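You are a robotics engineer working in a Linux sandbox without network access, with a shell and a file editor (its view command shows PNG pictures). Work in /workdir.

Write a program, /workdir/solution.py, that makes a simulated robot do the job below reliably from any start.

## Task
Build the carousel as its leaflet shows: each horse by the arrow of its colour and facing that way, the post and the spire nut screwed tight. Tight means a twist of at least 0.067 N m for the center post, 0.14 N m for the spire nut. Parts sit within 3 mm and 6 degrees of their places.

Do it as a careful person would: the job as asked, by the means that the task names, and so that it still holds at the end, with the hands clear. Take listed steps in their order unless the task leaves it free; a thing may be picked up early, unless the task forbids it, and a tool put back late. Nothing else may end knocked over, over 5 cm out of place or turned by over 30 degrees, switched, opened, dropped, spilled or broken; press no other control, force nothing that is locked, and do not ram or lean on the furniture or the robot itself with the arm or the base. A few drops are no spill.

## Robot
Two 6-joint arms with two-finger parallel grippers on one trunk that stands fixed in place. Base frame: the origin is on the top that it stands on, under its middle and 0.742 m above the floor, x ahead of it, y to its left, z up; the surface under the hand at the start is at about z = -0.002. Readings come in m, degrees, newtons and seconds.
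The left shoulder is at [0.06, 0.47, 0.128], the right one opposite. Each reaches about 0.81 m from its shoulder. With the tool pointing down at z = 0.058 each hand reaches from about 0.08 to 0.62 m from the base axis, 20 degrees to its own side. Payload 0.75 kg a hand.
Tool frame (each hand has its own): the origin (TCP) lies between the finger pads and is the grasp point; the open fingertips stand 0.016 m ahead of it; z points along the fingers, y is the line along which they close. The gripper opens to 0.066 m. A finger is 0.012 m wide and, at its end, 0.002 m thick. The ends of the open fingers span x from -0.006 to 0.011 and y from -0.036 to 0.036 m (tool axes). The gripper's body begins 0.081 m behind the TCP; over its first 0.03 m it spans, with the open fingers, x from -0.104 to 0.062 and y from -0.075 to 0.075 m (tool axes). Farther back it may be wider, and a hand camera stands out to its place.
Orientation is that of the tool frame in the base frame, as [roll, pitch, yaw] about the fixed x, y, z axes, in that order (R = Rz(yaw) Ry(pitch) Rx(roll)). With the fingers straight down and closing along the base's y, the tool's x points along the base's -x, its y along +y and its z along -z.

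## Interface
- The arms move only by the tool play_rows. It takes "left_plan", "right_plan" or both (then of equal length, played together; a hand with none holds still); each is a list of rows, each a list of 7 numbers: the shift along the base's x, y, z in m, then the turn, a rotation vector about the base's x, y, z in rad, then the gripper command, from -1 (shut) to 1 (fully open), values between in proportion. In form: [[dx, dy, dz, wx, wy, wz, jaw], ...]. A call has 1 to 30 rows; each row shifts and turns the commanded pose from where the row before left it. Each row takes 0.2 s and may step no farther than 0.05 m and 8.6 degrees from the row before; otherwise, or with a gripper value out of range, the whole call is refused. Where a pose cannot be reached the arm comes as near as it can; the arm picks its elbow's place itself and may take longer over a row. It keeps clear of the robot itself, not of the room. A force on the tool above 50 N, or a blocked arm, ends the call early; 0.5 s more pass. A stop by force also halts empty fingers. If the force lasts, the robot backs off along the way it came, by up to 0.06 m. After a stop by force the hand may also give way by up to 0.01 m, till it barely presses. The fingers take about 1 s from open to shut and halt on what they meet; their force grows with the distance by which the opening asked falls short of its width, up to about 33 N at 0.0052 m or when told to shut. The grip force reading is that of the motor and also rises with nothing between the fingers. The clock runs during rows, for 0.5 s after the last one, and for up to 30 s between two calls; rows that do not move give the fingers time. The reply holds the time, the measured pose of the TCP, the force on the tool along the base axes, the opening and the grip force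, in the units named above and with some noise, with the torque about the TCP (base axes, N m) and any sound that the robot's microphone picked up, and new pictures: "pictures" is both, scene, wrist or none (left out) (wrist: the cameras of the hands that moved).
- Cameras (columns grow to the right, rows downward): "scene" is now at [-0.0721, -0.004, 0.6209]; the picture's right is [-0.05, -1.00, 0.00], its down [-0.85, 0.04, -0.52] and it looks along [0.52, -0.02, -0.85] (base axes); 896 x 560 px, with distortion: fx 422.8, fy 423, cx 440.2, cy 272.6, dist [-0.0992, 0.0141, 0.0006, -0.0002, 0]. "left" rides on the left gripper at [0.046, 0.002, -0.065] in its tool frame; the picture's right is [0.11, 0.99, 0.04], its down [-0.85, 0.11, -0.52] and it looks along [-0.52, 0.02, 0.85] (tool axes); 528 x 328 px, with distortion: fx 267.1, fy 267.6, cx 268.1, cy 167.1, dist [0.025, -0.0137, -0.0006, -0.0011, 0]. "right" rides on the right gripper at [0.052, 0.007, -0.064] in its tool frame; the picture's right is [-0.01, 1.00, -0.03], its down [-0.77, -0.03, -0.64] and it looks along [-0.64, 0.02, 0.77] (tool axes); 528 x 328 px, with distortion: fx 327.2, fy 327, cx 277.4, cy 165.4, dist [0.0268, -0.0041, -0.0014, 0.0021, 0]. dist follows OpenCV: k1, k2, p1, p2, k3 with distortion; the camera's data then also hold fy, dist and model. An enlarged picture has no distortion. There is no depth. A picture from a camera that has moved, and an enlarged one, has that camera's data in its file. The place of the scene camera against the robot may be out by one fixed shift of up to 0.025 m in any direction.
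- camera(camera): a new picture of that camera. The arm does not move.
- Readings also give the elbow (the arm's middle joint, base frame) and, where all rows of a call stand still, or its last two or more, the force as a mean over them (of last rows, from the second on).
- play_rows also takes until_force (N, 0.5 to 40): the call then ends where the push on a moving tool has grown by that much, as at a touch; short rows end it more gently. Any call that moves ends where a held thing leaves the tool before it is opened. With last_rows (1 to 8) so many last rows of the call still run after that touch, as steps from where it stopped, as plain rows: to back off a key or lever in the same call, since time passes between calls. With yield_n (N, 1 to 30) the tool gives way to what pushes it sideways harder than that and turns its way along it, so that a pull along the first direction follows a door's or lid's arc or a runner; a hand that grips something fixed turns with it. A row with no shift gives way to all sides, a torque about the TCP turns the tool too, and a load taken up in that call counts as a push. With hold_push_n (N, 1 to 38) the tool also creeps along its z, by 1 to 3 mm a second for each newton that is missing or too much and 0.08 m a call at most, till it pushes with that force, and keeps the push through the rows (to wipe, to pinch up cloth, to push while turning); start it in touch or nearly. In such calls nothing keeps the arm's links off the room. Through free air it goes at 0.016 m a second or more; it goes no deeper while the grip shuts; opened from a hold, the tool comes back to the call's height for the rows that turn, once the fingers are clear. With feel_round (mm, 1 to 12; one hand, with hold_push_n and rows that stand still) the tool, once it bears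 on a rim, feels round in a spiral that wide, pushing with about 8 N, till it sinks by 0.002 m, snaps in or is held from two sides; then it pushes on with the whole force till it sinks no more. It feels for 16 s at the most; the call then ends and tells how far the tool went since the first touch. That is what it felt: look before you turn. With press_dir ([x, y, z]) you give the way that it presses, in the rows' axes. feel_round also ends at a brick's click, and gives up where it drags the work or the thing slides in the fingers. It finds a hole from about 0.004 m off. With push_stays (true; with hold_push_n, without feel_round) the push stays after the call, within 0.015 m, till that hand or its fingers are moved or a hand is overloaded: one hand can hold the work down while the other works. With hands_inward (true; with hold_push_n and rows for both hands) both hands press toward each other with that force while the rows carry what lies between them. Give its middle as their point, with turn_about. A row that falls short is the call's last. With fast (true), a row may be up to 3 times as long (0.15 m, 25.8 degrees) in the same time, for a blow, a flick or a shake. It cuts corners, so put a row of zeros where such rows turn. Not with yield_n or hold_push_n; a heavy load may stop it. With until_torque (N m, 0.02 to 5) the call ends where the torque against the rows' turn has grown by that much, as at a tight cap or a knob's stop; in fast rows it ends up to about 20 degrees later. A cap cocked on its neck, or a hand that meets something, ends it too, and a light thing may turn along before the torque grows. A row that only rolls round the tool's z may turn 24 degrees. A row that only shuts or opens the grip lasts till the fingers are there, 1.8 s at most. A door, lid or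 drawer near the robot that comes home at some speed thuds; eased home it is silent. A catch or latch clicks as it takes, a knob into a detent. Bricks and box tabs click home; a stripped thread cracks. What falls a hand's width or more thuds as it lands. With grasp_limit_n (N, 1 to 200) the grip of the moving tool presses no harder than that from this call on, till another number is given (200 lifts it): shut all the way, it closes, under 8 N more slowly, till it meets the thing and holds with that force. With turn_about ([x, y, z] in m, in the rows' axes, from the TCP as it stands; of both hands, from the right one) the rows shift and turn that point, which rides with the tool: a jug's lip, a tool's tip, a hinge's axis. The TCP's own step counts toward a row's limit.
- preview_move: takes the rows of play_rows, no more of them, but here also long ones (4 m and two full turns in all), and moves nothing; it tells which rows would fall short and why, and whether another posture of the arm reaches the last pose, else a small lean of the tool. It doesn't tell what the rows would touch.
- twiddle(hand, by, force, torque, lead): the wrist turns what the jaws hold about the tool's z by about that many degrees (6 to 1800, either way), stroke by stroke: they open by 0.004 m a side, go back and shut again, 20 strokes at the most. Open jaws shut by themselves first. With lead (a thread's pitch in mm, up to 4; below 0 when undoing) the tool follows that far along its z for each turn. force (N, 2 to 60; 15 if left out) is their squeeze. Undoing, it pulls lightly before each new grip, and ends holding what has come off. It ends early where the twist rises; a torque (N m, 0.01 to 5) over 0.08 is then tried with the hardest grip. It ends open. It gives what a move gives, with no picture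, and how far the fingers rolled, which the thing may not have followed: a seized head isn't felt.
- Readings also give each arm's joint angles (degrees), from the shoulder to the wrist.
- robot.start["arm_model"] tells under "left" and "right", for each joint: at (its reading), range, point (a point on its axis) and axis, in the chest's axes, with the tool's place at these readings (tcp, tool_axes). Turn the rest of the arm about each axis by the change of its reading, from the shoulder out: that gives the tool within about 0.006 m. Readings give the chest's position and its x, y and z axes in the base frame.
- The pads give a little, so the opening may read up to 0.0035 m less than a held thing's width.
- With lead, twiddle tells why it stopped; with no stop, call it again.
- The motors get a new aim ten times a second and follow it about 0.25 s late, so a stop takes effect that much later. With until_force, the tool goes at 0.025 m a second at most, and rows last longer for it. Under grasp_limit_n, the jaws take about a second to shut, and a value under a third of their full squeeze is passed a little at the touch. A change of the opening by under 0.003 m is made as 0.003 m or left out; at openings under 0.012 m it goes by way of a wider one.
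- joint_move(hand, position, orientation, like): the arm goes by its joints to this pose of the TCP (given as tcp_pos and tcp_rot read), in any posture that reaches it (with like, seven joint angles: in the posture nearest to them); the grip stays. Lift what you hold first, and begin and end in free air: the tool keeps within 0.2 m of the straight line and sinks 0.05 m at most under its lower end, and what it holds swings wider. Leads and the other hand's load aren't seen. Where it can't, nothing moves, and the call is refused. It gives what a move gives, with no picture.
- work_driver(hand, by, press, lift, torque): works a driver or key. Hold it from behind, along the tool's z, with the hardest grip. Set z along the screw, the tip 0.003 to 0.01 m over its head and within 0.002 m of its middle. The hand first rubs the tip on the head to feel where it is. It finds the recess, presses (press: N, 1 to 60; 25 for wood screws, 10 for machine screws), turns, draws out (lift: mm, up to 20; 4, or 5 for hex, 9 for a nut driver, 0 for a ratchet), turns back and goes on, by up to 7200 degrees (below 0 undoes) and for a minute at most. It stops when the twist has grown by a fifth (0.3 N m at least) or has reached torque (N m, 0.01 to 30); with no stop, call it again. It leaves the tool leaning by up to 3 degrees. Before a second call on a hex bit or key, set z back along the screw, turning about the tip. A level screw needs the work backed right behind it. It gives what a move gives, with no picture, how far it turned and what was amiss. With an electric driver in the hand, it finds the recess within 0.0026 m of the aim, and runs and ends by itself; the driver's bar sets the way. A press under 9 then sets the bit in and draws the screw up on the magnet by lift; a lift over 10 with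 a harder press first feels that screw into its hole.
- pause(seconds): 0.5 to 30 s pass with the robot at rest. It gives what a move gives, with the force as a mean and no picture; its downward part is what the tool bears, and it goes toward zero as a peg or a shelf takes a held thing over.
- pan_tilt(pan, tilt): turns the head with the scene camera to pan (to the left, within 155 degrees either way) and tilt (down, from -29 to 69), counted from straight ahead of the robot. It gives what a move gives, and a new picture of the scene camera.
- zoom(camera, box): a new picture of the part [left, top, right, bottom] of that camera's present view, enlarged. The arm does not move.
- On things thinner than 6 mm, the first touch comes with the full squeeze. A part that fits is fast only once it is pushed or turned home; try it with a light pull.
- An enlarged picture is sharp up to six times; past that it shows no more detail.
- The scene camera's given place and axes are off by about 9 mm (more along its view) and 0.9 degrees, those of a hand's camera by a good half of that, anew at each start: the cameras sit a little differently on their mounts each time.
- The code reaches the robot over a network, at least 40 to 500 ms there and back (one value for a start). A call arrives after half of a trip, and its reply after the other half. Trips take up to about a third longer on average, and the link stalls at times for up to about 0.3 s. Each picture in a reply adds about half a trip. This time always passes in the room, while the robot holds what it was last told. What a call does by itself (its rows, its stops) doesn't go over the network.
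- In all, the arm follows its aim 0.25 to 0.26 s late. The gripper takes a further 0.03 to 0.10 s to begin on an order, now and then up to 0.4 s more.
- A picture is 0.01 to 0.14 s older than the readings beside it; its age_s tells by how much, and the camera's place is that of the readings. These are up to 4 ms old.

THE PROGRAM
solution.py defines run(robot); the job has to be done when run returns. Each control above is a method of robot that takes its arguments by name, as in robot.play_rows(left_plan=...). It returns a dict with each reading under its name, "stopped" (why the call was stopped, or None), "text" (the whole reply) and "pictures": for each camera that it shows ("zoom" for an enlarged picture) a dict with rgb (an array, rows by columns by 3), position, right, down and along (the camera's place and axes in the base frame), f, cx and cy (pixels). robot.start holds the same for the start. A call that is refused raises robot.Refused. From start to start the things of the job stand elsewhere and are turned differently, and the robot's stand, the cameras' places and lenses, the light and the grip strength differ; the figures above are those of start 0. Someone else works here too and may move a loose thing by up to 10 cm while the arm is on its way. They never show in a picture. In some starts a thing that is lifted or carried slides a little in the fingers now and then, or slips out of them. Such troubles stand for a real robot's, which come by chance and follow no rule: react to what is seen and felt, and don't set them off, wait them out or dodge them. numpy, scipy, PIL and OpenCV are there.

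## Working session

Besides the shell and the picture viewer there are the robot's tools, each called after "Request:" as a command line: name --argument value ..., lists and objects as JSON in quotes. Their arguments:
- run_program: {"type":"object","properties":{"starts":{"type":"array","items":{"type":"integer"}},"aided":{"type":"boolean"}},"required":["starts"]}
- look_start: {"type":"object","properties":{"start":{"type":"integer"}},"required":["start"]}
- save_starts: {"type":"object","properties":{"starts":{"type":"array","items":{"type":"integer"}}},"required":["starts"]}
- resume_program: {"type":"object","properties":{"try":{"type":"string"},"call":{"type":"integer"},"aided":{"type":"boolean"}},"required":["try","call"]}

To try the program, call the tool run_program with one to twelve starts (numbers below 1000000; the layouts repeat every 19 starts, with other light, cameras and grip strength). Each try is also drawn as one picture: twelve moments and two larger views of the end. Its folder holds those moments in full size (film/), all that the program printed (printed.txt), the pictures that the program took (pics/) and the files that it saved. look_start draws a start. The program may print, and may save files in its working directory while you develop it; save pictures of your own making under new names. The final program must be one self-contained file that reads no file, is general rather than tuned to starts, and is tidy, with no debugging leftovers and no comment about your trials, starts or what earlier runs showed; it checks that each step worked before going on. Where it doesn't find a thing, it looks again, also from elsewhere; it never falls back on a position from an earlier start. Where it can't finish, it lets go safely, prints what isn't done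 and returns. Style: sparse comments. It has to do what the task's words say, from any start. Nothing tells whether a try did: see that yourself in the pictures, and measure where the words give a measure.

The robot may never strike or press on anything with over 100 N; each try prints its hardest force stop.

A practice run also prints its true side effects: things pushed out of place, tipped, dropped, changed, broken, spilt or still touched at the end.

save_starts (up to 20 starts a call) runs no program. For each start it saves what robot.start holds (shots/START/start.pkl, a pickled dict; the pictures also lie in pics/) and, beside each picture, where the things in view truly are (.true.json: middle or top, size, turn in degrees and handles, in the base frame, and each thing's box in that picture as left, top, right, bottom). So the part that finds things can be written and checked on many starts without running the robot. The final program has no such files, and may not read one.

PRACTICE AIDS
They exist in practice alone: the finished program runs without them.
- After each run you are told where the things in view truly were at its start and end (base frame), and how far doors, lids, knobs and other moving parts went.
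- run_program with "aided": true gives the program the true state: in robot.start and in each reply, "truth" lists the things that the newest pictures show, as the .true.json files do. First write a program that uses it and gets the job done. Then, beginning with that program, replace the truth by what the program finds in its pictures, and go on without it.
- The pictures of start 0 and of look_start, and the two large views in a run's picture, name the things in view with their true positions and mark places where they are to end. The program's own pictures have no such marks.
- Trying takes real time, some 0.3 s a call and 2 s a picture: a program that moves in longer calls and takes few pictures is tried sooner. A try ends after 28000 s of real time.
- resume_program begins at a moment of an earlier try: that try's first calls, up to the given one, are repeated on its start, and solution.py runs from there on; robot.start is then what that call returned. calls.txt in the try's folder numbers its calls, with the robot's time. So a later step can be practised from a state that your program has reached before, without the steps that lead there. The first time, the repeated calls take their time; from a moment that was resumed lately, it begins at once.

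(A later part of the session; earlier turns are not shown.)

```bash
cd /workdir && cat src/a_geom.py src/b_view.py src/c_shape.py src/e_fit.py
```

```text
import itertools

import cv2
import numpy as np
from scipy import ndimage
from scipy.linalg import block_diag
from scipy.optimize import differential_evolution, linear_sum_assignment
from scipy.sparse.csgraph import dijkstra
from scipy.spatial.transform import Rotation

DEG = np.pi / 180
MM = 1e-3
X, Y, Z = np.eye(3)


class Mishap(Exception):
    """A step didn't go as planned."""


# ---------------------------------------------------------------- geometry

def unit(v):
    v = np.asarray(v, float)
    return v / np.maximum(np.linalg.norm(v, axis=-1, keepdims=True), 1e-12)


def norm(v):
    return np.linalg.norm(v, axis=-1)


def wrap(a):
    return (a + np.pi) % (2 * np.pi) - np.pi


def rot(v):
    return cv2.Rodrigues(np.asarray(v, float))[0]


def rotvec(R):
    return Rotation.from_matrix(R).as_rotvec()


def rz(a):
    c, s = np.cos(a), np.sin(a)
    return np.array([[c, -s, 0], [s, c, 0], [0, 0, 1.]])


def ry(a):
    c, s = np.cos(a), np.sin(a)
    return np.array([[c, 0, s], [0, 1., 0], [-s, 0, c]])


def heading(a):
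    return np.array([np.cos(a), np.sin(a), 0.])


def pose(R=None, p=(0, 0, 0)):
    T = np.eye(4)
    if R is not None:
        T[:3, :3] = R
    T[:3, 3] = p
    return T


def inv(T):
    return pose(T[:3, :3].T, -T[:3, :3].T @ T[:3, 3])


def apply(T, P):
    return np.asarray(P, float) @ T[:3, :3].T + T[:3, 3]


def shifted(T, d):
    return pose(T[:3, :3], T[:3, 3] + d)


def nudged(T, x):
    """T shifted by x[:3] and turned about its own origin by x[3:6]."""
    return pose(rot(x[3:6]) @ T[:3, :3], T[:3, 3] + x[:3])


def offset(A, B):
    """The nudge that takes A to B."""
    return np.r_[B[:3, 3] - A[:3, 3], rotvec(B[:3, :3] @ A[:3, :3].T)]


def turned(T, v, about):
    R = rot(v)
    return pose(R, about - R @ about) @ T


def spin(T, about, turns):
    return [turned(T, a * Z, about) for a in turns]


def swing(a, b):
    """The shortest turn, as a rotation vector, from direction a to direction b."""
    c = np.cross(a, b)
    return unit(c) * np.arctan2(norm(c), np.dot(a, b))


def between(a, b, count):
    return [a + (b - a) * t for t in np.arange(1, count + 1) / count]


def yaw_of(T):
    return np.arctan2(T[1, 0], T[0, 0])


def tilt_of(T):
    return np.arccos(np.clip(T[2, 2], -1, 1))


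# ---------------------------------------------------------------- kinematics

class Kinematics:
    """A six-joint arm with a spherical wrist, measured from the robot's own arm model."""
    JOINTS = [0, 1, 3, 4, 5, 6]

    def __init__(self, start, side):
        model = start["arm_model"][side]
        points = np.array(model["point"]) + [0, 0, round(start["chest position"][2], 3)]
        mirror = np.sign(model["axis"][0][2])
        self.signs = np.array([mirror, 1, 1, mirror, 1, mirror])
        self.limits = np.array(model["range"])[self.JOINTS] * DEG
        self.shoulder = points[1]
        self.upper = norm(points[3] - points[1])
        self.bend = swing(Z, points[3] - points[1]) @ model["axis"][1] - model["at"][1] * DEG
        self.fore = norm(points[5] - points[3])
        self.hand = norm(np.subtract(model["tcp"], model["point"][5]))

    def chain(self, q):
        """Elbow, wrist and tool pose."""
        R = rz(q[0])
        elbow = self.shoulder + R @ ry(q[1] + self.bend)[:, 2] * self.upper
        R = R @ ry(q[1] + q[2])
        wrist = elbow + R[:, 2] * self.fore
        R = R @ rz(q[3]) @ ry(q[4]) @ rz(q[5])
        return elbow, wrist, pose(R, wrist + R[:, 2] * self.hand)

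    def fk(self, q):
        return self.chain(q)[2]

    def jacobian(self, q, point):
        """How a point of the hand shifts and turns with each joint."""
        elbow, wrist, T = self.chain(q)
        across, fore = heading(q[0] + np.pi / 2), unit(wrist - elbow)
        axes = np.array([Z, across, across, fore, rot(q[3] * fore) @ across, T[:3, 2]])
        levers = apply(T, point) - [self.shoulder, self.shoulder, elbow, wrist, wrist, wrist]
        return np.c_[np.cross(axes, levers), axes].T

    def weight(self, q):
        """The torque of the arm's own weight on each joint, roughly."""
        elbow, wrist, T = self.chain(q)
        out, across = heading(q[0]), heading(q[0] + np.pi / 2)
        hand = .78 * T[:3, 2] - .08 * T[:3, 0]
        fore = hand + 11.9 * (wrist - elbow)
        upper = fore + 20.7 * (elbow - self.shoulder)
        a, b = hand @ out, hand @ across
        return np.array([0, upper @ out, fore @ out, -b * np.sin(q[1] + q[2]),
                         a * np.cos(q[3]) + b * np.sin(q[3]) * np.cos(q[1] + q[2]), .08 * T[2, 1]])

    def ik(self, T):
        """Joint angles for a tool pose, with the elbow up and the wrist bent forward, or None."""
        w = T[:3, 3] - T[:3, 2] * self.hand - self.shoulder
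        d = norm(w)
        c = (d * d - self.upper ** 2 - self.fore ** 2) / (2 * self.upper * self.fore)
        if not -1 < c < 1:
            return None
        fold = np.arccos(c)
        lean = np.arccos(w[2] / d) - np.arctan2(self.fore * np.sin(fold), self.upper + self.fore * c)
        q0, q1, q2 = np.arctan2(w[1], w[0]), lean - self.bend, fold + self.bend
        M = (rz(q0) @ ry(q1 + q2)).T @ T[:3, :3]
        return np.array([q0, q1, q2, np.arctan2(M[1, 2], M[0, 2]), tilt_of(M), np.arctan2(M[2, 1], -M[2, 0])])

    def joints(self, reply, side):
        """Joint angles from a reply, refined by its finer readings of the tool and the elbow."""
        q0 = np.array(reply[side + "_joint angles"])[self.JOINTS] * DEG * self.signs
        R = Rotation.from_euler("xyz", reply[side + "_tcp_rot"], degrees=True).as_matrix()
        T = pose(R, reply[side + "_tcp_pos"])

        def misfit(q):
            elbow, _, tool = self.chain(q)
            d = offset(T, tool)
            return np.r_[(q - q0) / (.03 * DEG), d[:3] / 5e-5, d[3:] / (.03 * DEG),
                         (elbow - reply[side + "_elbow"]) / 5e-5]

        r = misfit(q0)
        J = np.array([(misfit(q0 + 1e-5 * e) - r) / 1e-5 for e in np.eye(6)]).T
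        return q0 - np.linalg.lstsq(J, r, rcond=None)[0]


# ---------------------------------------------------------------- pictures

class View:
    """A picture with its lens and the pose T of its camera (x right, y down, z along)."""
    slack = np.eye(3) * (.05 * MM) ** 2  # covariance of the camera's place

    def __init__(self, picture):
        self.rgb = np.ascontiguousarray(picture["rgb"])
        self.size = np.array(self.rgb.shape[1::-1])
        self.f = np.array([picture["f"], picture.get("fy", picture["f"])])
        self.c = np.array([picture["cx"], picture["cy"]]) - .5
        self.dist = np.array(picture.get("dist", np.zeros(5)), float)
        u, _, vt = np.linalg.svd(np.column_stack([picture[k] for k in ("right", "down", "along")]))
        self.told = pose(u @ vt, picture["position"])
        self.T = self.told

    @property
    def eye(self):
        return self.T[:3, 3]

    def loosen(self, across, along=1.5 * MM):
        ray = self.rays(self.size / 2)
        self.slack = self.slack + np.eye(3) * across ** 2 + np.outer(ray, ray) * along ** 2
        return self

    def shrink(self, factor):
        size = np.round(self.size / max(factor, 1)).astype(int)
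        self.rgb = cv2.resize(self.rgb, size, interpolation=cv2.INTER_AREA)
        self.f, self.c, self.size = self.f * size / self.size, (self.c + .5) * size / self.size - .5, size

    def project(self, P, T=None):
        P = apply(inv(self.T if T is None else T), P)
        xy = P[..., :2] / np.maximum(P[..., 2:], 1e-3)
        if self.dist.any():
            k1, k2, p1, p2, k3 = self.dist
            x, y = xy[..., 0], xy[..., 1]
            r = np.minimum(x * x + y * y, 2.5)
            g = 1 + r * (k1 + r * (k2 + r * k3))
            xy = np.stack([x * g + 2 * p1 * x * y + p2 * (r + 2 * x * x),
                           y * g + 2 * p2 * x * y + p1 * (r + 2 * y * y)], -1)
        return xy * self.f + self.c

    def rays(self, px):
        px = np.asarray(px, float)
        xy = ((px - self.c) / self.f).reshape(-1, 1, 2)
        if self.dist.any():
            xy = cv2.undistortPointsIter(xy, np.eye(3), self.dist, None, None, (3, 30, 1e-7))
        return unit(np.c_[xy[:, 0], np.ones(len(xy))] @ self.T[:3, :3].T).reshape(px.shape[:-1] + (3,))

    def on_level(self, px, z):
        d = self.rays(px)
        return self.eye + d * ((z - self.eye[2]) / np.minimum(d[..., 2], -1e-3))[..., None]

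    def inside(self, px, margin=0):
        return np.all((px >= margin) & (px <= self.size - 1 - margin), -1)

    def sample(self, px, image=None):
        image = self.rgb if image is None else image
        px = np.asarray(px, np.float32)
        flat = px.reshape(-1, 2)
        grid = np.resize(flat, (-(-len(flat) // 256), 256, 2))
        out = cv2.remap(image, grid, None, cv2.INTER_LINEAR, borderMode=cv2.BORDER_REPLICATE)
        return out.reshape(-1, *image.shape[2:])[:len(flat)].reshape(px.shape[:-1] + image.shape[2:]).astype(np.float32)


# Against the table, in logarithms: red over green, blue over green, and brightness.
TINTS = {"wood": (.42, -.52, -.1), "brass": (.34, -.9, -.45), "cream": (.17, -.23, .5), "red": (.85, -.1, 0),
         "teal": (-.48, -.13, -.13), "black": (.13, -.13, -.8), "pink": (.57, 0, .3), "green": (-.5, -.65, -.3),
         "white": (.14, -.19, .55), "blue": (-.35, .38, -.15), "yellow": (.3, -1.25, 0)}


def tints_of(view):
    r, g, b = np.moveaxis(np.log(cv2.GaussianBlur(view.rgb.astype(np.float32), (0, 0), .8) + 4), 2, 0)
    return np.dstack([r - g, b - g, (r + g + b) / 3])


def unlikeness(tints, name):
    """Shade and gloss change how bright and how deep a colour is far more than its hue."""
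    d, hue = tints - TINTS[name], np.array(TINTS[name][:2])
    deep, off = d[..., :2] @ unit(hue), d[..., :2] @ (unit(hue)[::-1] * [1, -1])
    return (deep / (.03 + .28 * norm(hue))) ** 2 + (off / (.06 + .12 * norm(hue))) ** 2 + (d[..., 2] / .4) ** 2


class Camera:
    def __init__(self, robot, name, arm=None):
        self.robot, self.name, self.arm = robot, name, arm
        self.lens = View(robot.start["pictures"][name])
        self.fix = np.eye(4)

    @property
    def T(self):
        return self.arm.T @ self.arm.mount if self.arm else self.lens.told @ self.fix

    def covers(self, P, margin=0):
        return (apply(inv(self.T), P)[..., 2] > .02) & self.lens.inside(self.lens.project(P, self.T), margin)

    def shot(self, points=None, margin=0):
        """A new picture, enlarged to the points and a margin round them if there are any."""
        zoom = 1
        if points is not None:
            T, size = self.T, self.lens.size
            px = self.lens.project(np.reshape(points, (-1, 1, 3)) + margin * np.vstack([T[:3, :2].T, -T[:3, :2].T]), T)
            low, high = np.clip([px.min((0, 1)), px.max((0, 1))], 0, size)
            zoom = min(*size / (high - low + 1), 6)
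        if zoom < 1.15:
            reply = self.robot.camera(camera=self.name)
        else:
            low = np.clip((low + high - size / zoom) / 2, 0, size - size / zoom)
            reply = self.robot.zoom(camera=self.name, box=[int(v) for v in (*low, *low + size / zoom)])
        view = View(*reply["pictures"].values())
        view.T, view.camera = self.T, self
        if points is not None:  # finer detail, such as threads, isn't in the shapes
            view.shrink(view.f[0] * .27 * MM / norm(np.reshape(points, (-1, 3)).mean(0) - view.eye))
        return view


# ---------------------------------------------------------------- shapes and their edges

class Lathe:
    """A solid of revolution. The profile (radius, height) runs from below, round the outside, to the top."""

    def __init__(self, profile, step=2., rings=None, lines=(), rough=.15):
        self.profile = np.array(profile, float)
        self.step, self.rough = step, rough
        self.rings = range(1, len(profile) - 1) if rings is None else rings
        self.lines = lines
        self.T = np.eye(4)
        d = np.diff(self.profile, axis=0)
        self.normals = unit(np.c_[d[:, 1], -d[:, 0]])

    def edges(self, eye):
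        circles = [(*self.profile[i], self.normals[max(i - 1, 0):i + 1]) for i in self.rings]
        for r, z, normals in circles + [(r, z, [(1, 0)]) for r, z in self.lines]:
            a = np.linspace(0, 2 * np.pi, int(np.clip(2 * np.pi * r / self.step, 20, 90)), endpoint=False)
            out = np.c_[np.cos(a), np.sin(a), 0 * a]
            P = r * out + z * Z
            facing = np.max([np.sum((n[0] * out + n[1] * Z) * unit(eye - P), 1) for n in normals], 0) > .03
            yield P[facing], np.cross(Z, out)[facing]
        for a, b, n in zip(self.profile, self.profile[1:], self.normals):
            c = (n[0] * a[0] - n[1] * (eye[2] - a[1])) / (n[0] * norm(eye[:2]) + 1e-9)
            if n[0] > .05 and abs(c) < .95 and norm(b - a) > 1.5:
                count = int(np.clip(norm(b - a) / self.step, 3, 30))
                rs, zs = (a + np.outer((np.arange(count) + .5) / count, b - a)).T
                for sign in (-1, 1):
                    out = heading(np.arctan2(eye[1], eye[0]) + sign * np.arccos(c))
                    P = np.outer(rs, out) + np.outer(zs, Z)
                    yield P, np.tile(unit(P[-1] - P[0]), (count, 1))

    def depth(self, P):
        """Roughly how deep the points lie inside; below zero outside."""
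        best = np.full(P.shape[:-1], -1e3)
        r, z = np.hypot(P[..., 0], P[..., 1]), P[..., 2]
        for a, b, n in zip(self.profile, self.profile[1:], self.normals):
            if n[0] > .05:
                side = (a[0] - r) * n[0] + (a[1] - z) * n[1]
                best = np.maximum(best, np.minimum(side, np.minimum(z - a[1], b[1] - z) + .1))
        return best


class Block:
    def __init__(self, low, high, step=2., rough=.2):
        self.mid, self.half = np.add(low, high) / 2, np.subtract(high, low) / 2
        self.step, self.rough = step, rough
        self.T = np.eye(4)

    def edges(self, eye):
        for i, a, b in itertools.product(range(3), (-1, 1), (-1, 1)):
            u, v, w = np.roll(np.eye(3), -i, 0)
            mid = self.mid + (a * v + b * w) * self.half
            count = int(2 * self.half[i] / self.step)
            if count > 1 and max(a * v @ unit(eye - mid), b * w @ unit(eye - mid)) > .05:
                t = (2 * np.arange(count) + 1) / count - 1
                yield mid + np.outer(t * self.half[i], u), np.tile(u, (count, 1))

    def depth(self, P):
        return np.min(self.half - np.abs(P - self.mid), -1)


class Outline:
    """A flat figure on a top face."""
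    depth = None
    rough = .15

    def __init__(self, corners, step=2.):
        self.corners = np.c_[corners, np.zeros(len(corners))]
        self.step = step
        self.T = np.eye(4)

    def edges(self, eye):
        for a, b in zip(self.corners, np.roll(self.corners, -1, 0)):
            count = max(1, int(norm(b - a) / self.step))
            if eye[2] > 0:
                yield a + np.outer((np.arange(count) + 1) / (count + 1), b - a), np.tile(unit(b - a), (count, 1))


def placed(piece, T):
    twin = object.__new__(type(piece))
    twin.__dict__.update(piece.__dict__, T=T @ piece.T)
    return twin


def limb(a, b, radii, y=0, rings=(), rough=.6):
    """A round piece from a to b, both given as (x, z)."""
    a, b = np.array([a[0], y, a[1]]), np.array([b[0], y, b[1]])
    profile = [(0, 0), *zip(radii, np.linspace(0, norm(b - a), len(radii))), (0, norm(b - a))]
    return placed(Lathe(profile, 2., rings, rough=rough), pose(rot(swing(Z, b - a)), a))


class Shape:
    """Pieces in the kit's nominal millimetres, each true to its 'rough'. Shape.mm is such a millimetre in metres."""
    mm = MM

    def __init__(self, *pieces):
        self.pieces = pieces

    def depth(self, T, P):
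        local = apply(inv(T), P) / self.mm
        return self.mm * np.max([p.depth(apply(inv(p.T), local)) for p in self.pieces if p.depth]
                                or [np.full(P.shape[:-1], -1e3)], 0)

    def hides(self, T, P, eye):
        steps = np.r_[.7, 1.5, 2.5, np.arange(4, 30, 2.), np.arange(30, 200, 4.)] * MM
        return self.depth(T, P[:, None] + steps[:, None] * unit(eye - P)[:, None]).max(1) > .15 * MM

    def edges(self, T, eye):
        """Visible edge points, their tangents and their roughness, in the shape's own frame."""
        local = apply(inv(T), eye) / self.mm
        found = [(apply(p.T, P), D @ p.T[:3, :3].T, np.full(len(P), p.rough))
                 for p in self.pieces for P, D in p.edges(apply(inv(p.T), local))]
        P, D, rough = (np.concatenate(a) for a in zip(*found))
        seen = ~self.hides(np.eye(4), P * self.mm, local * self.mm)
        return P[seen] * self.mm, D[seen], rough[seen] * self.mm


# ---------------------------------------------------------------- fitting shapes to pictures

class Sight:
    """The edges of one shape as one view should show them."""

    def __init__(self, shape, T, view, hidden=None):
        self.view = view
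        P, D, rough = shape.edges(T, view.eye)
        keep = view.inside(view.project(apply(T, P)), 3) & (apply(inv(view.T) @ T, P)[:, 2] > .02)
        if hidden and keep.any():
            keep[keep] = ~hidden(apply(T, P[keep]), view)
        keep &= keep.sum() > min(.1 * len(P), 15)
        self.P, self.D, self.rough = P[keep], D[keep], rough[keep]
        self.px_per_m = view.f[0] / max(norm(apply(T, P.mean(0)) - view.eye), .02) if len(P) else 1.

    def lay(self, T):
        px = self.view.project(apply(T, self.P))
        along = unit(self.view.project(apply(T, self.P + 1e-4 * self.D)) - px)
        return px, along[:, ::-1] * [1, -1]

    def probe(self, T, reach):
        """Collect the picture's edges that cross each point's normal within reach pixels."""
        self.px, self.n = self.lay(T)
        t = np.arange(-np.ceil(reach) - 1, np.ceil(reach) + 1.1, .5)
        e = edge_strength(self.view.sample(self.px[:, None] + t[:, None] * self.n[:, None], gradients(self.view)),
                          self.n[:, None])
        a, b, c = e[:, :-2], e[:, 1:-1], e[:, 2:]
        peak = (b > a) & (b >= c) & (b > .4 * ndimage.maximum_filter1d(b, 13, axis=1))
        best = np.argsort(-b * peak, 1)[:, :4]
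        place = t[1:-1] + .25 * (a - c) / np.minimum(a - 2 * b + c, -1e-9) * peak
        self.at = np.take_along_axis(place, best, 1)
        self.clear = np.take_along_axis(clearness(b) * peak, best, 1)

    def pull(self, T, sigma):
        """Each point's distance to its likely edge, the weight of that, and its change with a nudge of T."""
        W = apply(T, self.P)
        px = self.view.project(W)
        r = self.at - np.sum((px - self.px) * self.n, 1)[:, None]
        w = self.clear * np.exp(-.5 * (r / sigma) ** 2)
        total = w.sum(1) + 1e-9
        g = np.stack([np.sum((self.view.project(W + 1e-5 * e) - px) * self.n, 1) / 1e-5 for e in np.eye(3)], 1)
        return (w * r).sum(1) / total, np.minimum(total, 1), np.c_[g, np.cross(W - T[:3, 3], g)]


def gradients(view, shrink=1):
    """The colour structure tensor of a view, in units of its grain."""
    cache = view.__dict__.setdefault("tensors", {})
    if shrink not in cache:
        image = np.sqrt(view.rgb.astype(np.float32) + 8)
        if shrink > 1:
            image = cv2.resize(image, None, fx=1 / shrink, fy=1 / shrink, interpolation=cv2.INTER_AREA)
        image = cv2.GaussianBlur(image, (0, 0), .7)
        image = 2 * image - image.mean(2, keepdims=True)
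        gx, gy = cv2.Scharr(image, -1, 1, 0) / 32, cv2.Scharr(image, -1, 0, 1) / 32
        tensor = np.dstack([(gx * gx).sum(2), (gx * gy).sum(2), (gy * gy).sum(2)])
        cache[shrink] = tensor / np.float32(np.median(tensor[..., 0] + tensor[..., 2]) + .03 ** 2)
    return cache[shrink]


def edge_strength(tensor, n):
    x, y = n[..., 0], n[..., 1]
    across = tensor[..., 0] * x * x + 2 * tensor[..., 1] * x * y + tensor[..., 2] * y * y
    return np.sqrt(np.maximum(across - 2.5 * (tensor[..., 0] + tensor[..., 2] - across), 0))


def clearness(strength):
    return strength ** 3 / (strength ** 3 + 2.5 ** 3)


def edge_maps(view, shrink):
    """For twelve directions, how clearly an edge of that direction runs near each pixel."""
    cache = view.__dict__.setdefault("maps", {})
    if shrink not in cache:
        maps = []
        for i in range(12):
            e = edge_strength(gradients(view, shrink), heading(i * np.pi / 12).astype(np.float32))
            e = cv2.GaussianBlur(clearness(e / 1.5), (0, 0), 1)
            maps.append(e - .7 * cv2.GaussianBlur(e, (0, 0), 5))
        cache[shrink] = np.array(maps)
    return cache[shrink]


def slide(sight, T, reach, shrink):
    """Scores of the shape's outline shifted over the picture by up to reach shrunk pixels."""
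    maps = edge_maps(sight.view, shrink)
    px, n = sight.lay(T)
    bins = np.round(np.arctan2(n[:, 1], n[:, 0]) * 12 / np.pi).astype(int) % 12
    score = np.zeros((2 * reach + 1,) * 2, np.float32)
    for (x, y), k in zip(np.round((px + .5) / shrink - .5).astype(int) - reach, bins):
        part = maps[k, max(y, 0):max(y + 2 * reach + 1, 0), max(x, 0):max(x + 2 * reach + 1, 0)]
        score[max(-y, 0):, max(-x, 0):][:part.shape[0], :part.shape[1]] += part
    return score / max(len(px), 1)


def stiffness(shift, turn, axes=np.eye(3)):
    """Inverse covariance of a nudge from its standard deviations along the given axes."""
    A = np.kron(np.eye(2), axes)
    return A @ np.diag(np.r_[np.ones(3) * shift, np.ones(3) * turn] ** -2.) @ A.T


class Fit:
    """The pose of a shape that suits its edges in the views, and a prior belief, best.

    Each view may be out of place as its slack allows; shifts tells by how much the shape seems moved in it."""

    def __init__(self, shape, T, views, prior, reach, hidden, start=None, shifts=0):
        self.T = T if start is None else start
        self.shifts = np.zeros((len(views), 3)) + shifts
        belief = block_diag(prior, *[np.linalg.inv(v.slack) for v in views])
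        for stages in ((1, .5), (.2, 0)):
            self.sights = [Sight(shape, shifted(self.T, d), v, hidden) for v, d in zip(views, self.shifts)]
            used = [(i, s) for i, s in enumerate(self.sights) if len(s.P) > 5]
            for stage in stages:
                for i, s in used:
                    s.wide = np.maximum(np.maximum(stage * reach / 2, s.rough) * s.px_per_m, 1.2)
                    s.probe(shifted(self.T, self.shifts[i]), 2.5 * s.wide.max())
                for k in (1, 1, .8, .7, .7):
                    H, g = belief.copy(), belief @ np.r_[offset(self.T, T), -self.shifts.ravel()]
                    for i, s in used:
                        r, s.weight, J = s.pull(shifted(self.T, self.shifts[i]), k * s.wide[:, None])
                        J, columns = np.c_[J, J[:, :3]], np.r_[0:6, 6 + 3 * i:9 + 3 * i]
                        W = s.weight / (1 + (s.rough * s.px_per_m) ** 2 + (k * s.wide) ** 2)
                        H[np.ix_(columns, columns)] += J.T @ (J * W[:, None])
                        g[columns] += J.T @ (W * r)
                    step = np.linalg.solve(H, g)
                    self.T, self.shifts = nudged(self.T, step), self.shifts + step[6:].reshape(-1, 3)
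        self.spread = np.linalg.inv(H)[:6, :6]
        self.slacks = [np.linalg.inv(H[i:i + 3, i:i + 3]) for i in range(6, len(H), 3)]
        self.supports = np.array([s.weight.sum() if len(s.P) > 5 else 0. for s in self.sights])
        self.shares = self.supports / [max(len(s.P), 1) for s in self.sights]
        self.support = self.supports.sum()
        self.count = sum(len(s.P) for s in self.sights)
        self.share = self.support / max(self.count, 1)
        d = np.r_[offset(T, self.T), self.shifts.ravel()]
        self.strain = d @ belief @ d
        self.merit = self.share * self.support - .1 * self.strain


def seek(shape, T, view, prior, reach, grain, variants=None, hidden=None, tries=3):
    """Search one view for the shape within reach of T, with edges blurred to grain, and fit the best finds."""
    finds = []
    for V in variants or [T]:
        sight = Sight(shape, V, view, hidden)
        if len(sight.P) > 10:
            shrink = int(np.clip(round(grain * view.f[0] / norm(T[:3, 3] - view.eye)), 1, 8))
            cells = int(reach * sight.px_per_m / shrink) + 1
            score = slide(sight, V, cells, shrink)
            middle = apply(V, sight.P.mean(0))
            peaks = np.argwhere(score == ndimage.maximum_filter(score, 7))
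            for y, x in sorted(peaks, key=lambda p: -score[tuple(p)])[:tries]:
                ray = view.rays(view.project(middle) + (np.array([x, y]) - cells) * shrink)
                across = (np.eye(3) - np.outer(ray, ray)) / (.1 * MM) ** 2
                step = np.linalg.solve(across + prior[:3, :3], across @ (view.eye - middle))
                finds.append((score[y, x], shifted(V, step)))
    finds.sort(key=lambda f: -f[0])
    starts = [V for score, V in finds[:tries] if score >= .7 * finds[0][0]] or [T]
    return max((Fit(shape, T, [view], prior, 3 * grain, hidden, V) for V in starts), key=lambda f: f.merit)


def agree(shape, T, views, prior, hidden, plain=.55, variants=None):
    """Fit a shape to several views. A view that doesn't plainly bear the fit out is searched for a better start."""
    fit = Fit(shape, T, views, prior, 4 * MM, hidden)
    loose = block_diag(np.eye(3) / (6 * MM) ** 2, prior[3:, 3:])
    for i, view in enumerate(views):
        if len(fit.sights[i].P) > 25 and fit.shares[i] < max(plain, .75 * fit.shares.max()):
            alone = seek(shape, T, view, loose, .012, MM, variants, hidden, 2)
            if alone.share > max(fit.shares[i] + .06, .4):
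                shifts, middle = fit.shifts.copy(), alone.sights[0].P.mean(0)
                shifts[i] = apply(alone.T, middle) + alone.shifts[0] - apply(fit.T, middle)
                fit = max(fit, Fit(shape, T, views, prior, 4 * MM, hidden, alone.T),
                          Fit(shape, T, views, prior, 3 * MM, hidden, fit.T, shifts), key=lambda f: f.merit)
    return fit
```

```bash
cd /workdir && cat src/f_arm.py src/g_room.py src/h_kit.py
```

```text
# ---------------------------------------------------------------- an arm

class Arm:
    """Moves in true joint angles. The readings differ from them, and each joint hangs on its aim like on a spring."""
    OPEN = 66 * MM
    SPRING = np.array([1.85, 2.4, 4.4, .6, 1.7, .18]) / DEG
    FRICTION = np.array([.35, 1.4, 1.3, .11, .37, .05])
    SAG = np.array([0, .15, .12, .6, .5, 0]) * DEG
    JITTER = np.array([.08, .16, .3, .12, .2, .17]) * DEG

    def __init__(self, robot, side):
        self.robot, self.side = robot, side
        self.kin = Kinematics(robot.start, side)
        self.errors = np.zeros((3, 6))  # of the camera's mount, of the joints' zeros, and their sag
        self.aim, self.doubt = np.zeros(6), 1e6
        self.note(robot.start)
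        self.find_aim()
        self.bracket = inv(self.kin.fk(self.read)) @ View(robot.start["pictures"][side]).told
        heavy = np.array([0, 1, 1, 0, 0, 0])
        self.drags = np.c_[self.FRICTION, .15 * heavy, -.1 * heavy, np.zeros(6)]
        self.drag_doubts = np.array([np.diag([.3 * f, .05 * h, .05 * h, .1 * f]) ** 2 for f, h in zip(self.FRICTION, heavy)])
        self.opening = self.OPEN
        self.load = self.grasp = None

    def note(self, reply):
        self.reply = reply
        self.read = self.kin.joints(reply, self.side)
        self.gap = reply[self.side + "_finger_gap"]
        wrench = np.r_[reply.get(self.side + "_mean force", reply[self.side + "_force"]), reply[self.side + "_torque"]]
        self.torques = -wrench @ self.kin.jacobian(self.read, -self.kin.hand * Z)

    def find_aim(self):
        """In free air the torques tell where the aim has drifted to."""
        surprise = self.read + self.torques / self.SPRING - self.aim
        self.doubt += max(np.mean((surprise / self.JITTER) ** 2) - 4, 0)
        self.doubt /= self.doubt + 1
        self.aim = self.aim + self.doubt * surprise

    def true(self, read):
        return read + self.errors[1] + self.errors[2] * self.kin.weight(read)

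    def reading(self, q):
        read = q - self.errors[1]
        for _ in range(2):
            read = read + q - self.true(read)
        return read

    @property
    def q(self):
        return self.true(self.read)

    @property
    def T(self):
        return self.kin.fk(self.q)

    @property
    def mount(self):
        return nudged(self.bracket, self.errors[0])

    def solve(self, T, margin=5 * DEG):
        """True joint angles for a pose that keep off the limits, the stretched elbow and the straight wrist."""
        q = self.kin.ik(T)
        if q is None:
            return None
        low, high = self.kin.limits.T.copy()
        low[2], low[4] = self.kin.bend + 8 * DEG + margin, 12 * DEG + margin
        both = np.array([q, q - self.errors[1]])
        return q if np.all((both > low + margin) & (both < high - margin)) else None

    def command(self, aim):
        return self.kin.fk(aim - self.SAG * self.kin.weight(aim))

    def send(self, aims, **options):
        """Play one row for each aim."""
        jaw = float(np.clip(2 * self.opening / self.OPEN - 1, -1, 1))
        rows, at = [], self.command(self.aim)
        for aim in aims:
            to = self.command(aim)
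            step = offset(at, to)
            count = int(max(norm(step[:3]) / .049, norm(step[3:]) / (8.5 * DEG))) + 1
            if np.abs(step[:3]).max() < .08 * MM and np.abs(step[3:]).max() < .02 * DEG:
                step, to = 0 * step, at  # too short to be played, so it goes into the next row
            rows += [(step / count).tolist() + [jaw]] * count
            at = to
        self.doubt += .15 + (np.abs(aims[-1] - self.aim)[:5].max() / (6 * DEG)) ** 2
        self.aim = aims[-1]
        for part in np.array_split(rows, (len(rows) + 29) // 30):
            reply = self.robot.play_rows(**{self.side + "_plan": part.tolist()}, **options)
            if reply["stopped"]:
                break
        self.note(reply)
        if reply["stopped"]:
            self.aim, self.doubt = self.read + self.torques / self.SPRING, 1e3
            raise Mishap(f"the {self.side} arm was {reply['stopped']}")

    def drag_terms(self, read, way):
        weight = self.kin.weight(read)
        return np.c_[way, way * np.abs(weight), weight, np.ones(6)]

    def drag(self, read, way):
        """The torques that it takes to move the joints that way through free air."""
        torques = np.sum(self.drag_terms(read, way) * self.drags, 1)
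        return torques + self.load.kind.weight * self.kin.jacobian(read, 0 * Z)[2] if self.load else torques

    def learn_drag(self, way, moved):
        self.drag_doubts[:, 3, 3] += (self.FRICTION * (.03 + .1 * min(norm(moved), 1))) ** 2
        surprise = self.torques - self.drag(self.read, way)
        for j in np.flatnonzero((np.abs(way) > .6) & (way * moved > 2 * self.JITTER)):
            h, P = self.drag_terms(self.read, way)[j], self.drag_doubts[j]
            gain = P @ h / (h @ P @ h + (.2 * self.FRICTION[j]) ** 2)
            self.drags[j] += gain * surprise[j]
            P -= np.outer(gain, h @ P)

    def lead(self, path):
        """Aims that draw the joints along a path against their friction, and the way that each moves at the end."""
        want = np.array([self.read] + [self.reading(q) for q in path])
        slack = (self.drag(self.read, np.ones(6)) - self.drag(self.read, np.zeros(6))) / self.SPRING
        needed = np.tanh(np.ptp(want, axis=0) / (.5 * self.JITTER))
        aims = []
        for a, b in zip(want, want[1:]):
            shaken = .65 * self.JITTER * np.log(np.minimum(len(want), 1 + self.JITTER / (np.abs(b - a) + 1e-9)))
            way = np.sign(b - a) * needed * np.clip(1 - shaken / slack, 0, 1)  # the jitter helps a slow joint along
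            aims += [q + self.drag(q, way) / self.SPRING for q in ([b] if aims else [a, b])]
        return aims, way

    def follow(self, path, free=True):
        """Run through joint angles, a row each."""
        start = self.read
        aims, way = self.lead(path)
        self.send(aims + 2 * aims[-1:])
        if self.load and self.gap < self.load.kind.width * Shape.mm / 3:
            raise Mishap(f"the {self.load.name} has left the fingers")
        if free:
            self.find_aim()
            self.learn_drag(way, self.read - start)

    def press(self, point, force, poses):
        """Go through some poses while a point of the hand presses straight down. Returns the twist on the last joint."""
        levers, path = -self.kin.jacobian(self.q, point)[2], [self.q] + self.path(poses)
        aims, way = self.lead(path)
        for aim, q in zip(aims, map(self.reading, [self.q] + path)):
            aim[1] = q[1] + self.drag(q, np.ones(6))[1] / self.SPRING[1]
            aim += force * levers / self.SPRING
        twists = []
        while len(twists) < 1 + 3 * any(twist > .1 for twist in twists):
            self.send(aims[-1:] if twists else aims + aims[-1:])
            twists.append(self.torques[5] - .7 * way[5] * self.FRICTION[5])
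        return np.mean(twists)

    def sweep(self, corners):
        """Go straight in joint space from corner to corner, easing in and out."""
        path, a = [], self.q
        for b in corners:
            poses = [self.kin.fk(q) for q in [a] + between(a, b, 6)]
            steps = np.array([offset(A, B) for A, B in zip(poses, poses[1:])])
            rows = int(6 * max(norm(steps[:, :3]).max() / .032, norm(steps[:, 3:]).max() / (5.5 * DEG))) + 3
            path += [a + (b - a) * t * t * (3 - 2 * t) for t in between(0, 1, rows)]
            a = b
        self.follow(path)

    def path(self, poses):
        path = [self.solve(T, 0) for T in poses]
        if any(q is None for q in path):
            raise Mishap(f"the {self.side} arm can't reach on")
        return path

    def glide(self, T, pace=6 * MM, free=True):
        """Go along a straight line, by pace each row."""
        A = self.T
        step = offset(A, T)
        rows = int(max(norm(step[:3]), .08 * norm(step[3:])) / pace) + 1
        self.follow(self.path([nudged(A, step * t) for t in between(0, 1, rows)]), free)

    def settle(self, T, point, across, along, tries=6):
        """Edge a point of the hand up to where it is in pose T, to within so much across and along the vertical."""
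        for _ in range(tries):
            miss = apply(T, point) - apply(self.T, point)
            if norm(miss[:2]) < across and abs(miss[2]) < along:
                return
            self.glide(T, 2 * MM)

    def grip(self, opening, force=200):
        self.opening = opening
        self.send([self.aim] * 2, grasp_limit_n=force)


# ---------------------------------------------------------------- keeping clear

def box(low, high):
    return pose(p=np.add(low, high) / 2), np.subtract(high, low) / 2, False


def can(radius, low, high):
    return pose(p=(0, 0, (low + high) / 2)), np.array([radius, radius, (high - low) / 2]), True


def rod(a, b, radius):
    return pose(rot(swing(Z, b - a)), (a + b) / 2), np.array([radius, radius, norm(b - a) / 2]), True


def stood(hull, T, mm):
    """The solids of a hull that is given in millimetres, at a pose."""
    return [(T @ pose(A[:3, :3], A[:3, 3] * mm), half * mm, is_round) for A, half, is_round in hull]


def balls_of(solids):
    """Balls (x, y, z, radius) that about cover the outside of some solids."""
    balls = []
    for T, half, is_round in solids:
        r = half.min()
        xs, ys, zs = (np.linspace(r - h, h - r, int(np.ceil((h - r) / max(.6 * r, 4 * MM) - .2)) + 1) for h in half)
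        if is_round:
            turns = np.linspace(0, 2 * np.pi, min(3 * len(xs) - 2, 24), endpoint=False)
            points = [xs[-1] * heading(a) + z * Z for a in turns for z in zs]
        else:
            points = list(itertools.product(xs, ys, zs))
        balls += [[*p, r] for p in apply(T, points)]
    return np.array(balls)


class Solids:
    """Boxes and cylinders on a table."""

    def __init__(self, solids, floor=-1.):
        self.axes = np.stack([T[:3, :3].T for T, _, _ in solids], -1)
        self.origin = np.stack([T[:3, 3] @ T[:3, :3] for T, _, _ in solids], -1)[:, None]
        self.half = np.stack([half for _, half, _ in solids], -1)[:, None]
        self.round = np.array([is_round for _, _, is_round in solids])
        self.floor = floor

    def distances(self, P, which=slice(None)):
        x, y, z = np.abs(P @ self.axes[..., which] - self.origin[..., which])
        is_round = self.round[which]
        d = np.array([np.where(is_round, np.sqrt(x * x + y * y), x), np.where(is_round, 0, y), z]) - self.half[..., which]
        return np.sqrt(np.sum(np.maximum(d, 0) ** 2, 0)) + np.minimum(d.max(0), 0)

    def gap(self, P, radii, enough=.06):
        middle = P.mean(0)
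        near = self.distances(middle[None])[0] < (norm(P - middle) + radii).max() + enough
        d = self.distances(P, near).min(1, initial=1.)
        return min((np.minimum(d, P[:, 2] - self.floor) - radii).min(), enough)

    def block(self, P, eye):
        """Which points have a solid on their line of sight, short of the camera's own housing."""
        start = P @ self.axes - self.origin
        along = unit(eye - P) @ self.axes + 1e-9
        sides = np.array([(-self.half - start) / along, (self.half - start) / along])
        enter, leave = sides.min(0), sides.max(0)
        a, b = np.sum(along[:2] ** 2, 0), np.sum(along[:2] * start[:2], 0)
        spread = b * b - a * (np.sum(start[:2] ** 2, 0) - self.half[0] ** 2)
        chord = np.where(self.round, np.sign(spread) * np.sqrt(np.abs(spread)) / a, np.inf)
        enter = np.maximum(np.maximum(enter.max(0), -b / a - chord), MM)
        leave = np.minimum(np.minimum(leave.min(0), -b / a + chord), norm(eye - P)[:, None] - .025)
        return np.any(enter < leave, 1)


def finger_balls():
    balls = []
    for z in (15, 11, 7, 2, -4, -11, -19, -28, -39, -52, -68):
        wide, r = np.interp(z, [-55, 16], [30, 6]), np.interp(z, [-55, 16], [13.5, 1])
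        balls += [(x, r, z, r) for x in np.linspace(r - wide, wide - r, 4)]
    return np.array(balls) * MM


FINGER = finger_balls()
HAND = [box((-26, -77, -110), (22, 77, -79)), box((-114, -26, -160), (-56, 26, -96)),
        box((-60, -30, -170), (30, 30, -108)), box((20, -9, -94), (68, 15, -68))]
HAND_BALLS = balls_of(stood(HAND, np.eye(4), MM)) + [0, 0, 0, 3 * MM]
NECK = np.array([(-.055, 0, .35), (-.1, 0, .6)])
MAST = [can(.065, 0, .05), rod(.01 * X, NECK[0], .03)]
HEAD = [rod(*NECK, .03), box((-.17, -.07, .55), (-.03, .07, .68))]


def pedestal(arm):
    return stood([can(75, -130, 20), box((-200, -105, -130), (105, 105, -118)), box((-200, -60, -130), (0, 60, -60))],
                 pose(p=arm.kin.shoulder), MM)


class Space:
    """The room that one arm has, with its fingers at some opening and perhaps a load (balls in the tool frame)."""

    def __init__(self, arm, solids, opening, load=None):
        self.arm, self.solids = arm, solids
        finger = FINGER + [0, opening / 2, 0, 0]
        self.balls = np.vstack([HAND_BALLS, finger, finger * [1, -1, 1, 1]] + ([] if load is None else [load]))

    def gaps(self, q):
        """The gap at the fingertips, and that at all the rest."""
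        tips = self.balls[:, 2] > -12 * MM
        P = apply(self.arm.kin.fk(q), self.balls[tips, :3])
        return self.solids.gap(P, self.balls[tips, 3], .01), self.gap(q, ~tips)

    def gap(self, q, which=slice(None)):
        shoulder = self.arm.kin.shoulder
        elbow, wrist, T = self.arm.kin.chain(q)
        P, radii = apply(T, self.balls[which, :3]), self.balls[which, 3]
        links = np.array(between(shoulder, elbow, 6)[1:] + between(elbow, wrist, 7))
        gap = min(self.solids.gap(P, radii), self.solids.gap(links, .048))
        if norm(P - shoulder).min() < .3:
            gap = min(gap, Solids(pedestal(self.arm) + [rod(shoulder, elbow, .045)]).gap(P, radii))
        return min(gap, .1 * max(80 * DEG - q[4], 165 * DEG - abs(q[5])))  # the hand's bracket by the forearm

    def passes(self, a, b, margin):
        """Whether the straight way in joint space is free. Its ends may be nearer to things than the margin."""
        length = np.abs(b - a) @ [.5, .5, .4, .25, .25, .12] + 1e-6
        first, last = self.gap(a), self.gap(b)
        s = 0.
        while s < length:
            gap = self.gap(a + (b - a) * s / length)
            if gap < min(margin, first - 2 * MM + .04 * s, last - 2 * MM + .04 * (length - s)):
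                return False
            s += max(gap, 8 * MM)
        return True

    def route(self, a, b, margin):
        """Corners of a free way from a to b, or None."""
        if self.passes(a, b, margin):
            return [b]
        random = np.random.default_rng(0)
        spread = np.array([.25, .3, .3, .2, .3, .3])
        low, high = self.arm.kin.limits.T + [[12 * DEG], [-12 * DEG]]
        low[[2, 4]] = 35 * DEG, 25 * DEG
        nodes, free = [a, b], {(0, 1): False}
        for wide in (.4, .8, 1.5):
            for t in np.tile([0, 0, .25, .5, .75, 1, 1], 4):
                q = np.clip(a + (b - a) * t + wide * (spread * random.normal(size=6) - [0, .4, 0, 0, 0, 0]), low, high)
                if self.gap(q) > margin:
                    nodes.append(q)
            lengths = norm((np.array(nodes)[:, None] - nodes) * [1, 1, .8, .4, .4, .3]) + .15
            while True:
                for (i, j), ok in free.items():
                    lengths[i, j] = lengths[j, i] = lengths[i, j] * ok
                before = dijkstra(lengths, indices=1, return_predecessors=True)[1]
                if before[0] < 0:
                    break
                way = [0]
                while way[-1] != 1:
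                    way.append(before[way[-1]])
                for leg in map(tuple, map(sorted, zip(way, way[1:]))):
                    if leg not in free:
                        free[leg] = self.passes(nodes[leg[0]], nodes[leg[1]], margin)
                    if not free[leg]:
                        break
                else:
                    return [nodes[i] for i in way[1:]]
        return None


# ---------------------------------------------------------------- the kit

COLOURS = ["black", "pink", "green", "white", "blue", "yellow"]
HORSES = [colour + " horse" for colour in ("green", "pink", "black", "yellow", "blue", "white")]
THINGS = ["base", "disc", "canopy", "rack", *HORSES, "holder", "post", "drum", "collar", "nut"]
ARROW = [(60, -16), (66, -16), (66, 4), (70, 4), (63, 18), (56, 4), (60, 4)]
SLOT = [(49.65, -5.3), (54.2, -5.3), (54.2, 5.3), (49.65, 5.3)]
MARKS = [placed(Outline(c, 2.5), pose(rz(i * 60 * DEG))) for i in range(6) for c in (ARROW, SLOT)]
PLATFORM = Shape(Lathe([(75.35, -11), (75.35, 0), (0, 0)]), *MARKS)
ARROWS = Shape(*MARKS)
PLINTH = Lathe([(0, -59), (78, -59), (78, -16), (0, -16)], 8., (), rough=1.5)
POST = Shape(Lathe([(0, 0), (8.1, 0), (8.1, 30), (8.1, 102), (6.3, 104), (3, 104), (3, 161), (2.8, 161.1), (2.8, 171),
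                    (2, 172.3), (0, 172.3)], 1.5, (1, 5, 9)))
DRUM = Shape(Lathe([(0, 0), (8.8, 0), (19.4, 0), (19.4, 103), (8.8, 103), (0, 103)],
                   lines=[(19.5, z) for z in (5.2, 11.2, 91.8, 97.8)], rough=.2))
DISC = Shape(Lathe([(0, 0), (77.4, 0), (77.4, 16.1), (11.2, 16.1), (11.2, 33.8), (3.6, 33.8), (0, 33.8)], 1.5, rough=.2))
CANOPY = Shape(Lathe([(0, 0), (72.3, 0), (12, 31.9), (12, 44), (3.6, 44), (0, 44)], 1.5, rough=.2))
COLLAR = Shape(Lathe([(0, 0), (4.5, 0), (13.7, 0), (14.2, 1.2), (14.2, 11.1), (13.7, 12.3), (4.5, 12.3), (0, 12.3)],
                     1.2, (1, 2, 5, 6), rough=.2))
NUT = Shape(Lathe([(0, 0), (3.4, 0), (11.7, 0), (11.7, 11.4), (6.4, 15), (9.7, 21), (9.5, 23.6), (3.8, 29), (1, 37.3),
                   (0, 37.3)], 1., (1, 2, 3, 6), rough=.25))
HORSE = Shape(
    Block((-4.9, -1.9, -10), (4.9, 1.9, 1), 1.), Block((-7.9, -4.9, 0), (7.9, 4.9, 3), 1.),
    Lathe([(0, 3), (2, 3), (2, 39), (2, 52), (2, 86.8), (0, 86.8)], 1.5, ()),
    limb((-6, 45.4), (4.6, 45.2), (6.8, 6.8), rings=(1, 2), rough=.4),
    limb((-6, 45.5), (-17.7, 46.3), (6.1, 5.2, 3.8, 1.5)), limb((4.6, 45.3), (15.3, 45.5), (6.1, 5.9, 4.8, 1.8)),
    limb((10.5, 48.5), (16.5, 63), (4.3, 2.6)), limb((18.3, 62.3), (24.8, 55.5), (2.6, 1.8)),
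    limb((6, 50.7), (15, 65.7), (.5, 1.7, 1.7, .8)), limb((-16, 48.7), (-21, 48.8), (1.3, 1.4)),
    limb((-21.3, 49), (-23.2, 35.5), (1.3, 1.8, .7)),
    *[limb(a, b, radii, y) for y in (-3.8, 3.8) for a, b, radii in (
        ((10, 42.5), (18.5, 39), (2.6, 2)), ((18, 39), (16.4, 28.8), (1.6, 1.1)),
        ((-11.5, 43.5), (-13, 34.5), (2.8, 2)), ((-13, 34.5), (-19 - y / 2, 25), (1.6, 1.1)))])
COAT = np.array([(x, y, 46) for x in (-15, -12, -9, 8, 11, 14) for y in (-3.5, 0, 3.5)] + [(14, 0, 53), (21, 0, 59)])
TIP = Lathe([(0, 135), (3, 135), (3, 161), (2.8, 161.1), (2.8, 171), (2, 172.3), (0, 172.3)], .6, (5,))
RACK = Shape(Block((-138.5, -30.8, 0), (138.5, 30.8, 18.3), 4., .5))
HOLDER = Shape(Block((-30.7, -30.7, 0), (30.7, 30.7, 30.8), 2., .5))
SLANT = pose(ry(29 * DEG))
LEAFLET = Shape(placed(Block((0, -212, 0), (2, 212, 300)), SLANT))


class Kind:
    """A kind of thing. It can rest on the table in some poses, and looks the same after a share of a turn, or any (0).

    A part is gripped across a width, with the fingertips at a height and a way past its axis."""

    def __init__(self, shape, hull, tints, symmetry=0., rests=(pose(),), grip=(0, 0, 0), weight=.1):
        self.shape, self.hull, self.tints, self.rests, self.weight = shape, hull, tints.split(), rests, weight
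        self.symmetry, self.is_round = symmetry, not symmetry
        self.width, self.tips, self.past = grip
        self.top = max(T[2, 3] + half[2] for T, half, _ in hull)

    @property
    def opening(self):
        return self.width * Shape.mm + 12 * MM

    def fills(self, gap):
        return abs(gap + MM - self.width * Shape.mm) < 2 * MM + .07 * gap


def lying(turn, height):
    return pose(rot(turn * DEG), height * Z)


KINDS = {
    "base": Kind(PLATFORM, [can(81, -59, -11), can(76, -11, 0), can(4, 0, 12),
                            rod(70 * heading(-30 * DEG) - 30 * Z, 98 * heading(-30 * DEG) - 30 * Z, 16)],
                 "wood red", 1 / 6, [pose(p=59 * Z)]),
    "leaflet": Kind(LEAFLET, [(SLANT @ pose(p=(22, 0, 155)), np.array([32, 240, 175]), False)], "cream", 1),
    "rack": Kind(RACK, [box((-139, -31, 0), (139, 31, 18.3))], "wood", 1 / 2),
    "holder": Kind(HOLDER, [box((-31, -31, 0), (31, 31, 31))], "wood", 1 / 4),
    "post": Kind(POST, [can(8.2, 0, 104), can(3.2, 104, 173)], "brass", 0, [pose(), lying(90 * Y, 8.1)], (16.2, 87, 10), 1.5),
    "horse": Kind(HORSE, [box((-25, -7, 24), (21, 7, 53)), box((10, -4, 53), (27, 4, 67)), can(2.2, 3, 87),
                          box((-8, -5, -10), (8, 5, 3))], "brass red", 1, [lying(88 * X, 5), lying(-88 * X, 5)], (4, 70, 9)),
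    "drum": Kind(DRUM, [can(19.6, 0, 103)], "cream brass", 0, [pose(), lying(90 * Y, 19.4)], (38.8, 86, 9), .5),
    "disc": Kind(DISC, [can(77.5, 0, 16), can(11.3, 16, 34)], "cream", grip=(22.4, 19.5, 9), weight=.8),
    "canopy": Kind(CANOPY, [can(72.5 - 7.5 * i, max(4 * i - 3, 0), 4 * i + 1) for i in range(8)] + [can(12, 29, 44)],
                   "red pink cream", grip=(23.5, 33.5, 6), weight=.5),
    "collar": Kind(COLLAR, [can(14.3, 0, 12.3)], "teal", 0, [pose(), lying(90 * Y, 14.2)], (28, 2.5, 5)),
    "nut": Kind(NUT, [can(11.8, 0, 12), can(9.7, 12, 27), can(3, 27, 37.3)], "brass", 0, [lying(99 * Y, 11.7), pose()],
                (23.2, 2.5, 5), .3)}


class Grasp:
    """A tool pose T in the frame of a part, whose axis crosses the tool's at the pinch. Going back clears the part."""

    def __init__(self, kind, azimuth, lean, roll):
        steep = lean < 55 * DEG
        past = kind.past if steep else min(kind.past, 3.5 + kind.width / 8)
        rise = max(past * np.cos(lean), past * np.sin(lean) / 3) + 6 * np.sin(lean)
        self.pinch = (16 - past) * MM * Z
        self.T = leaning((kind.tips * Shape.mm + rise * MM) * Z, azimuth, lean, roll) @ pose(p=-self.pinch)
        self.back = pose(p=-np.clip(steep * (kind.top - kind.tips) * Shape.mm / np.cos(lean) + .02, .045, .12) * Z)


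class Thing:
    """Something on the table. Its pose follows the hand or the other thing that carries it."""

    def __init__(self, name):
        self.name, self.kind = name, KINDS[name.split()[-1]]
        self.carrier, self.local = None, np.eye(4)
        self.found, self.sought, self.last = False, False, None
        self.sunk = 0.  # how far it must be lifted to come free
        self.headed = []  # where it may have ended up after it was taken

    @property
    def T(self):
        return self.carrier.T @ self.local if self.carrier else self.local

    @T.setter
    def T(self, T):
        self.local = inv(self.carrier.T) @ T if self.carrier else T

    def pass_to(self, carrier, sunk=0.):
        T = self.T
        self.carrier, self.sunk = carrier, sunk
        self.T = T

    def lose(self):
        self.pass_to(None)
        self.found, self.sought, self.last = False, False, self.T[:3, 3]

    def solids(self, T=None):
        return stood(self.kind.hull, self.T if T is None else T, Shape.mm)

    def belief(self, shift, lift, tilt, yaw):
        """How firmly its pose is known. A round thing's turn about its own axis stays as it is."""
        H = stiffness([shift, shift, lift], [tilt, tilt, yaw])
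        H[3:, 3:] += 1e8 * self.kind.is_round * np.outer(self.T[:3, 2], self.T[:3, 2])
        return H

    def points(self):
        """Points that span it."""
        return np.vstack([apply(A, np.vstack([np.diag(half), -np.diag(half)])) for A, half, _ in self.solids()])


class Place:
    """Where a part rests on a holder, or on the table. The part comes free that many millimetres higher up.

    Its fit gets close at the height of entry. The marks are a shape, in the holder's frame, that shows the place."""

    def __init__(self, holder, local, free=0, entry=None, marks=None, marked=()):
        self.holder, self.local = holder, local
        self.free, self.entry = free * Shape.mm, (free if entry is None else entry) * Shape.mm
        self.marks, self.marked = marks or holder and holder.kind.shape, [holder, *marked]

    @property
    def T(self):
        return self.holder.T @ pose(self.local[:3, :3], self.local[:3, 3] * Shape.mm) if self.holder else self.local

    def holds(self, part, slack=2.5 * MM):
        miss = offset(self.T, part.T)
        turn = norm(swing(self.T[:3, 2], part.T[:3, 2]) if part.kind.is_round else miss[3:])
        return part.carrier is self.holder and norm(miss[:2]) < 2.5 * MM and abs(miss[2]) < slack and turn < 5 * DEG


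STACK = {"drum": 0, "disc": 91.4, "canopy": 108.2, "collar": 152.3, "nut": 164.3}
ROD_TOP = 172.3
```

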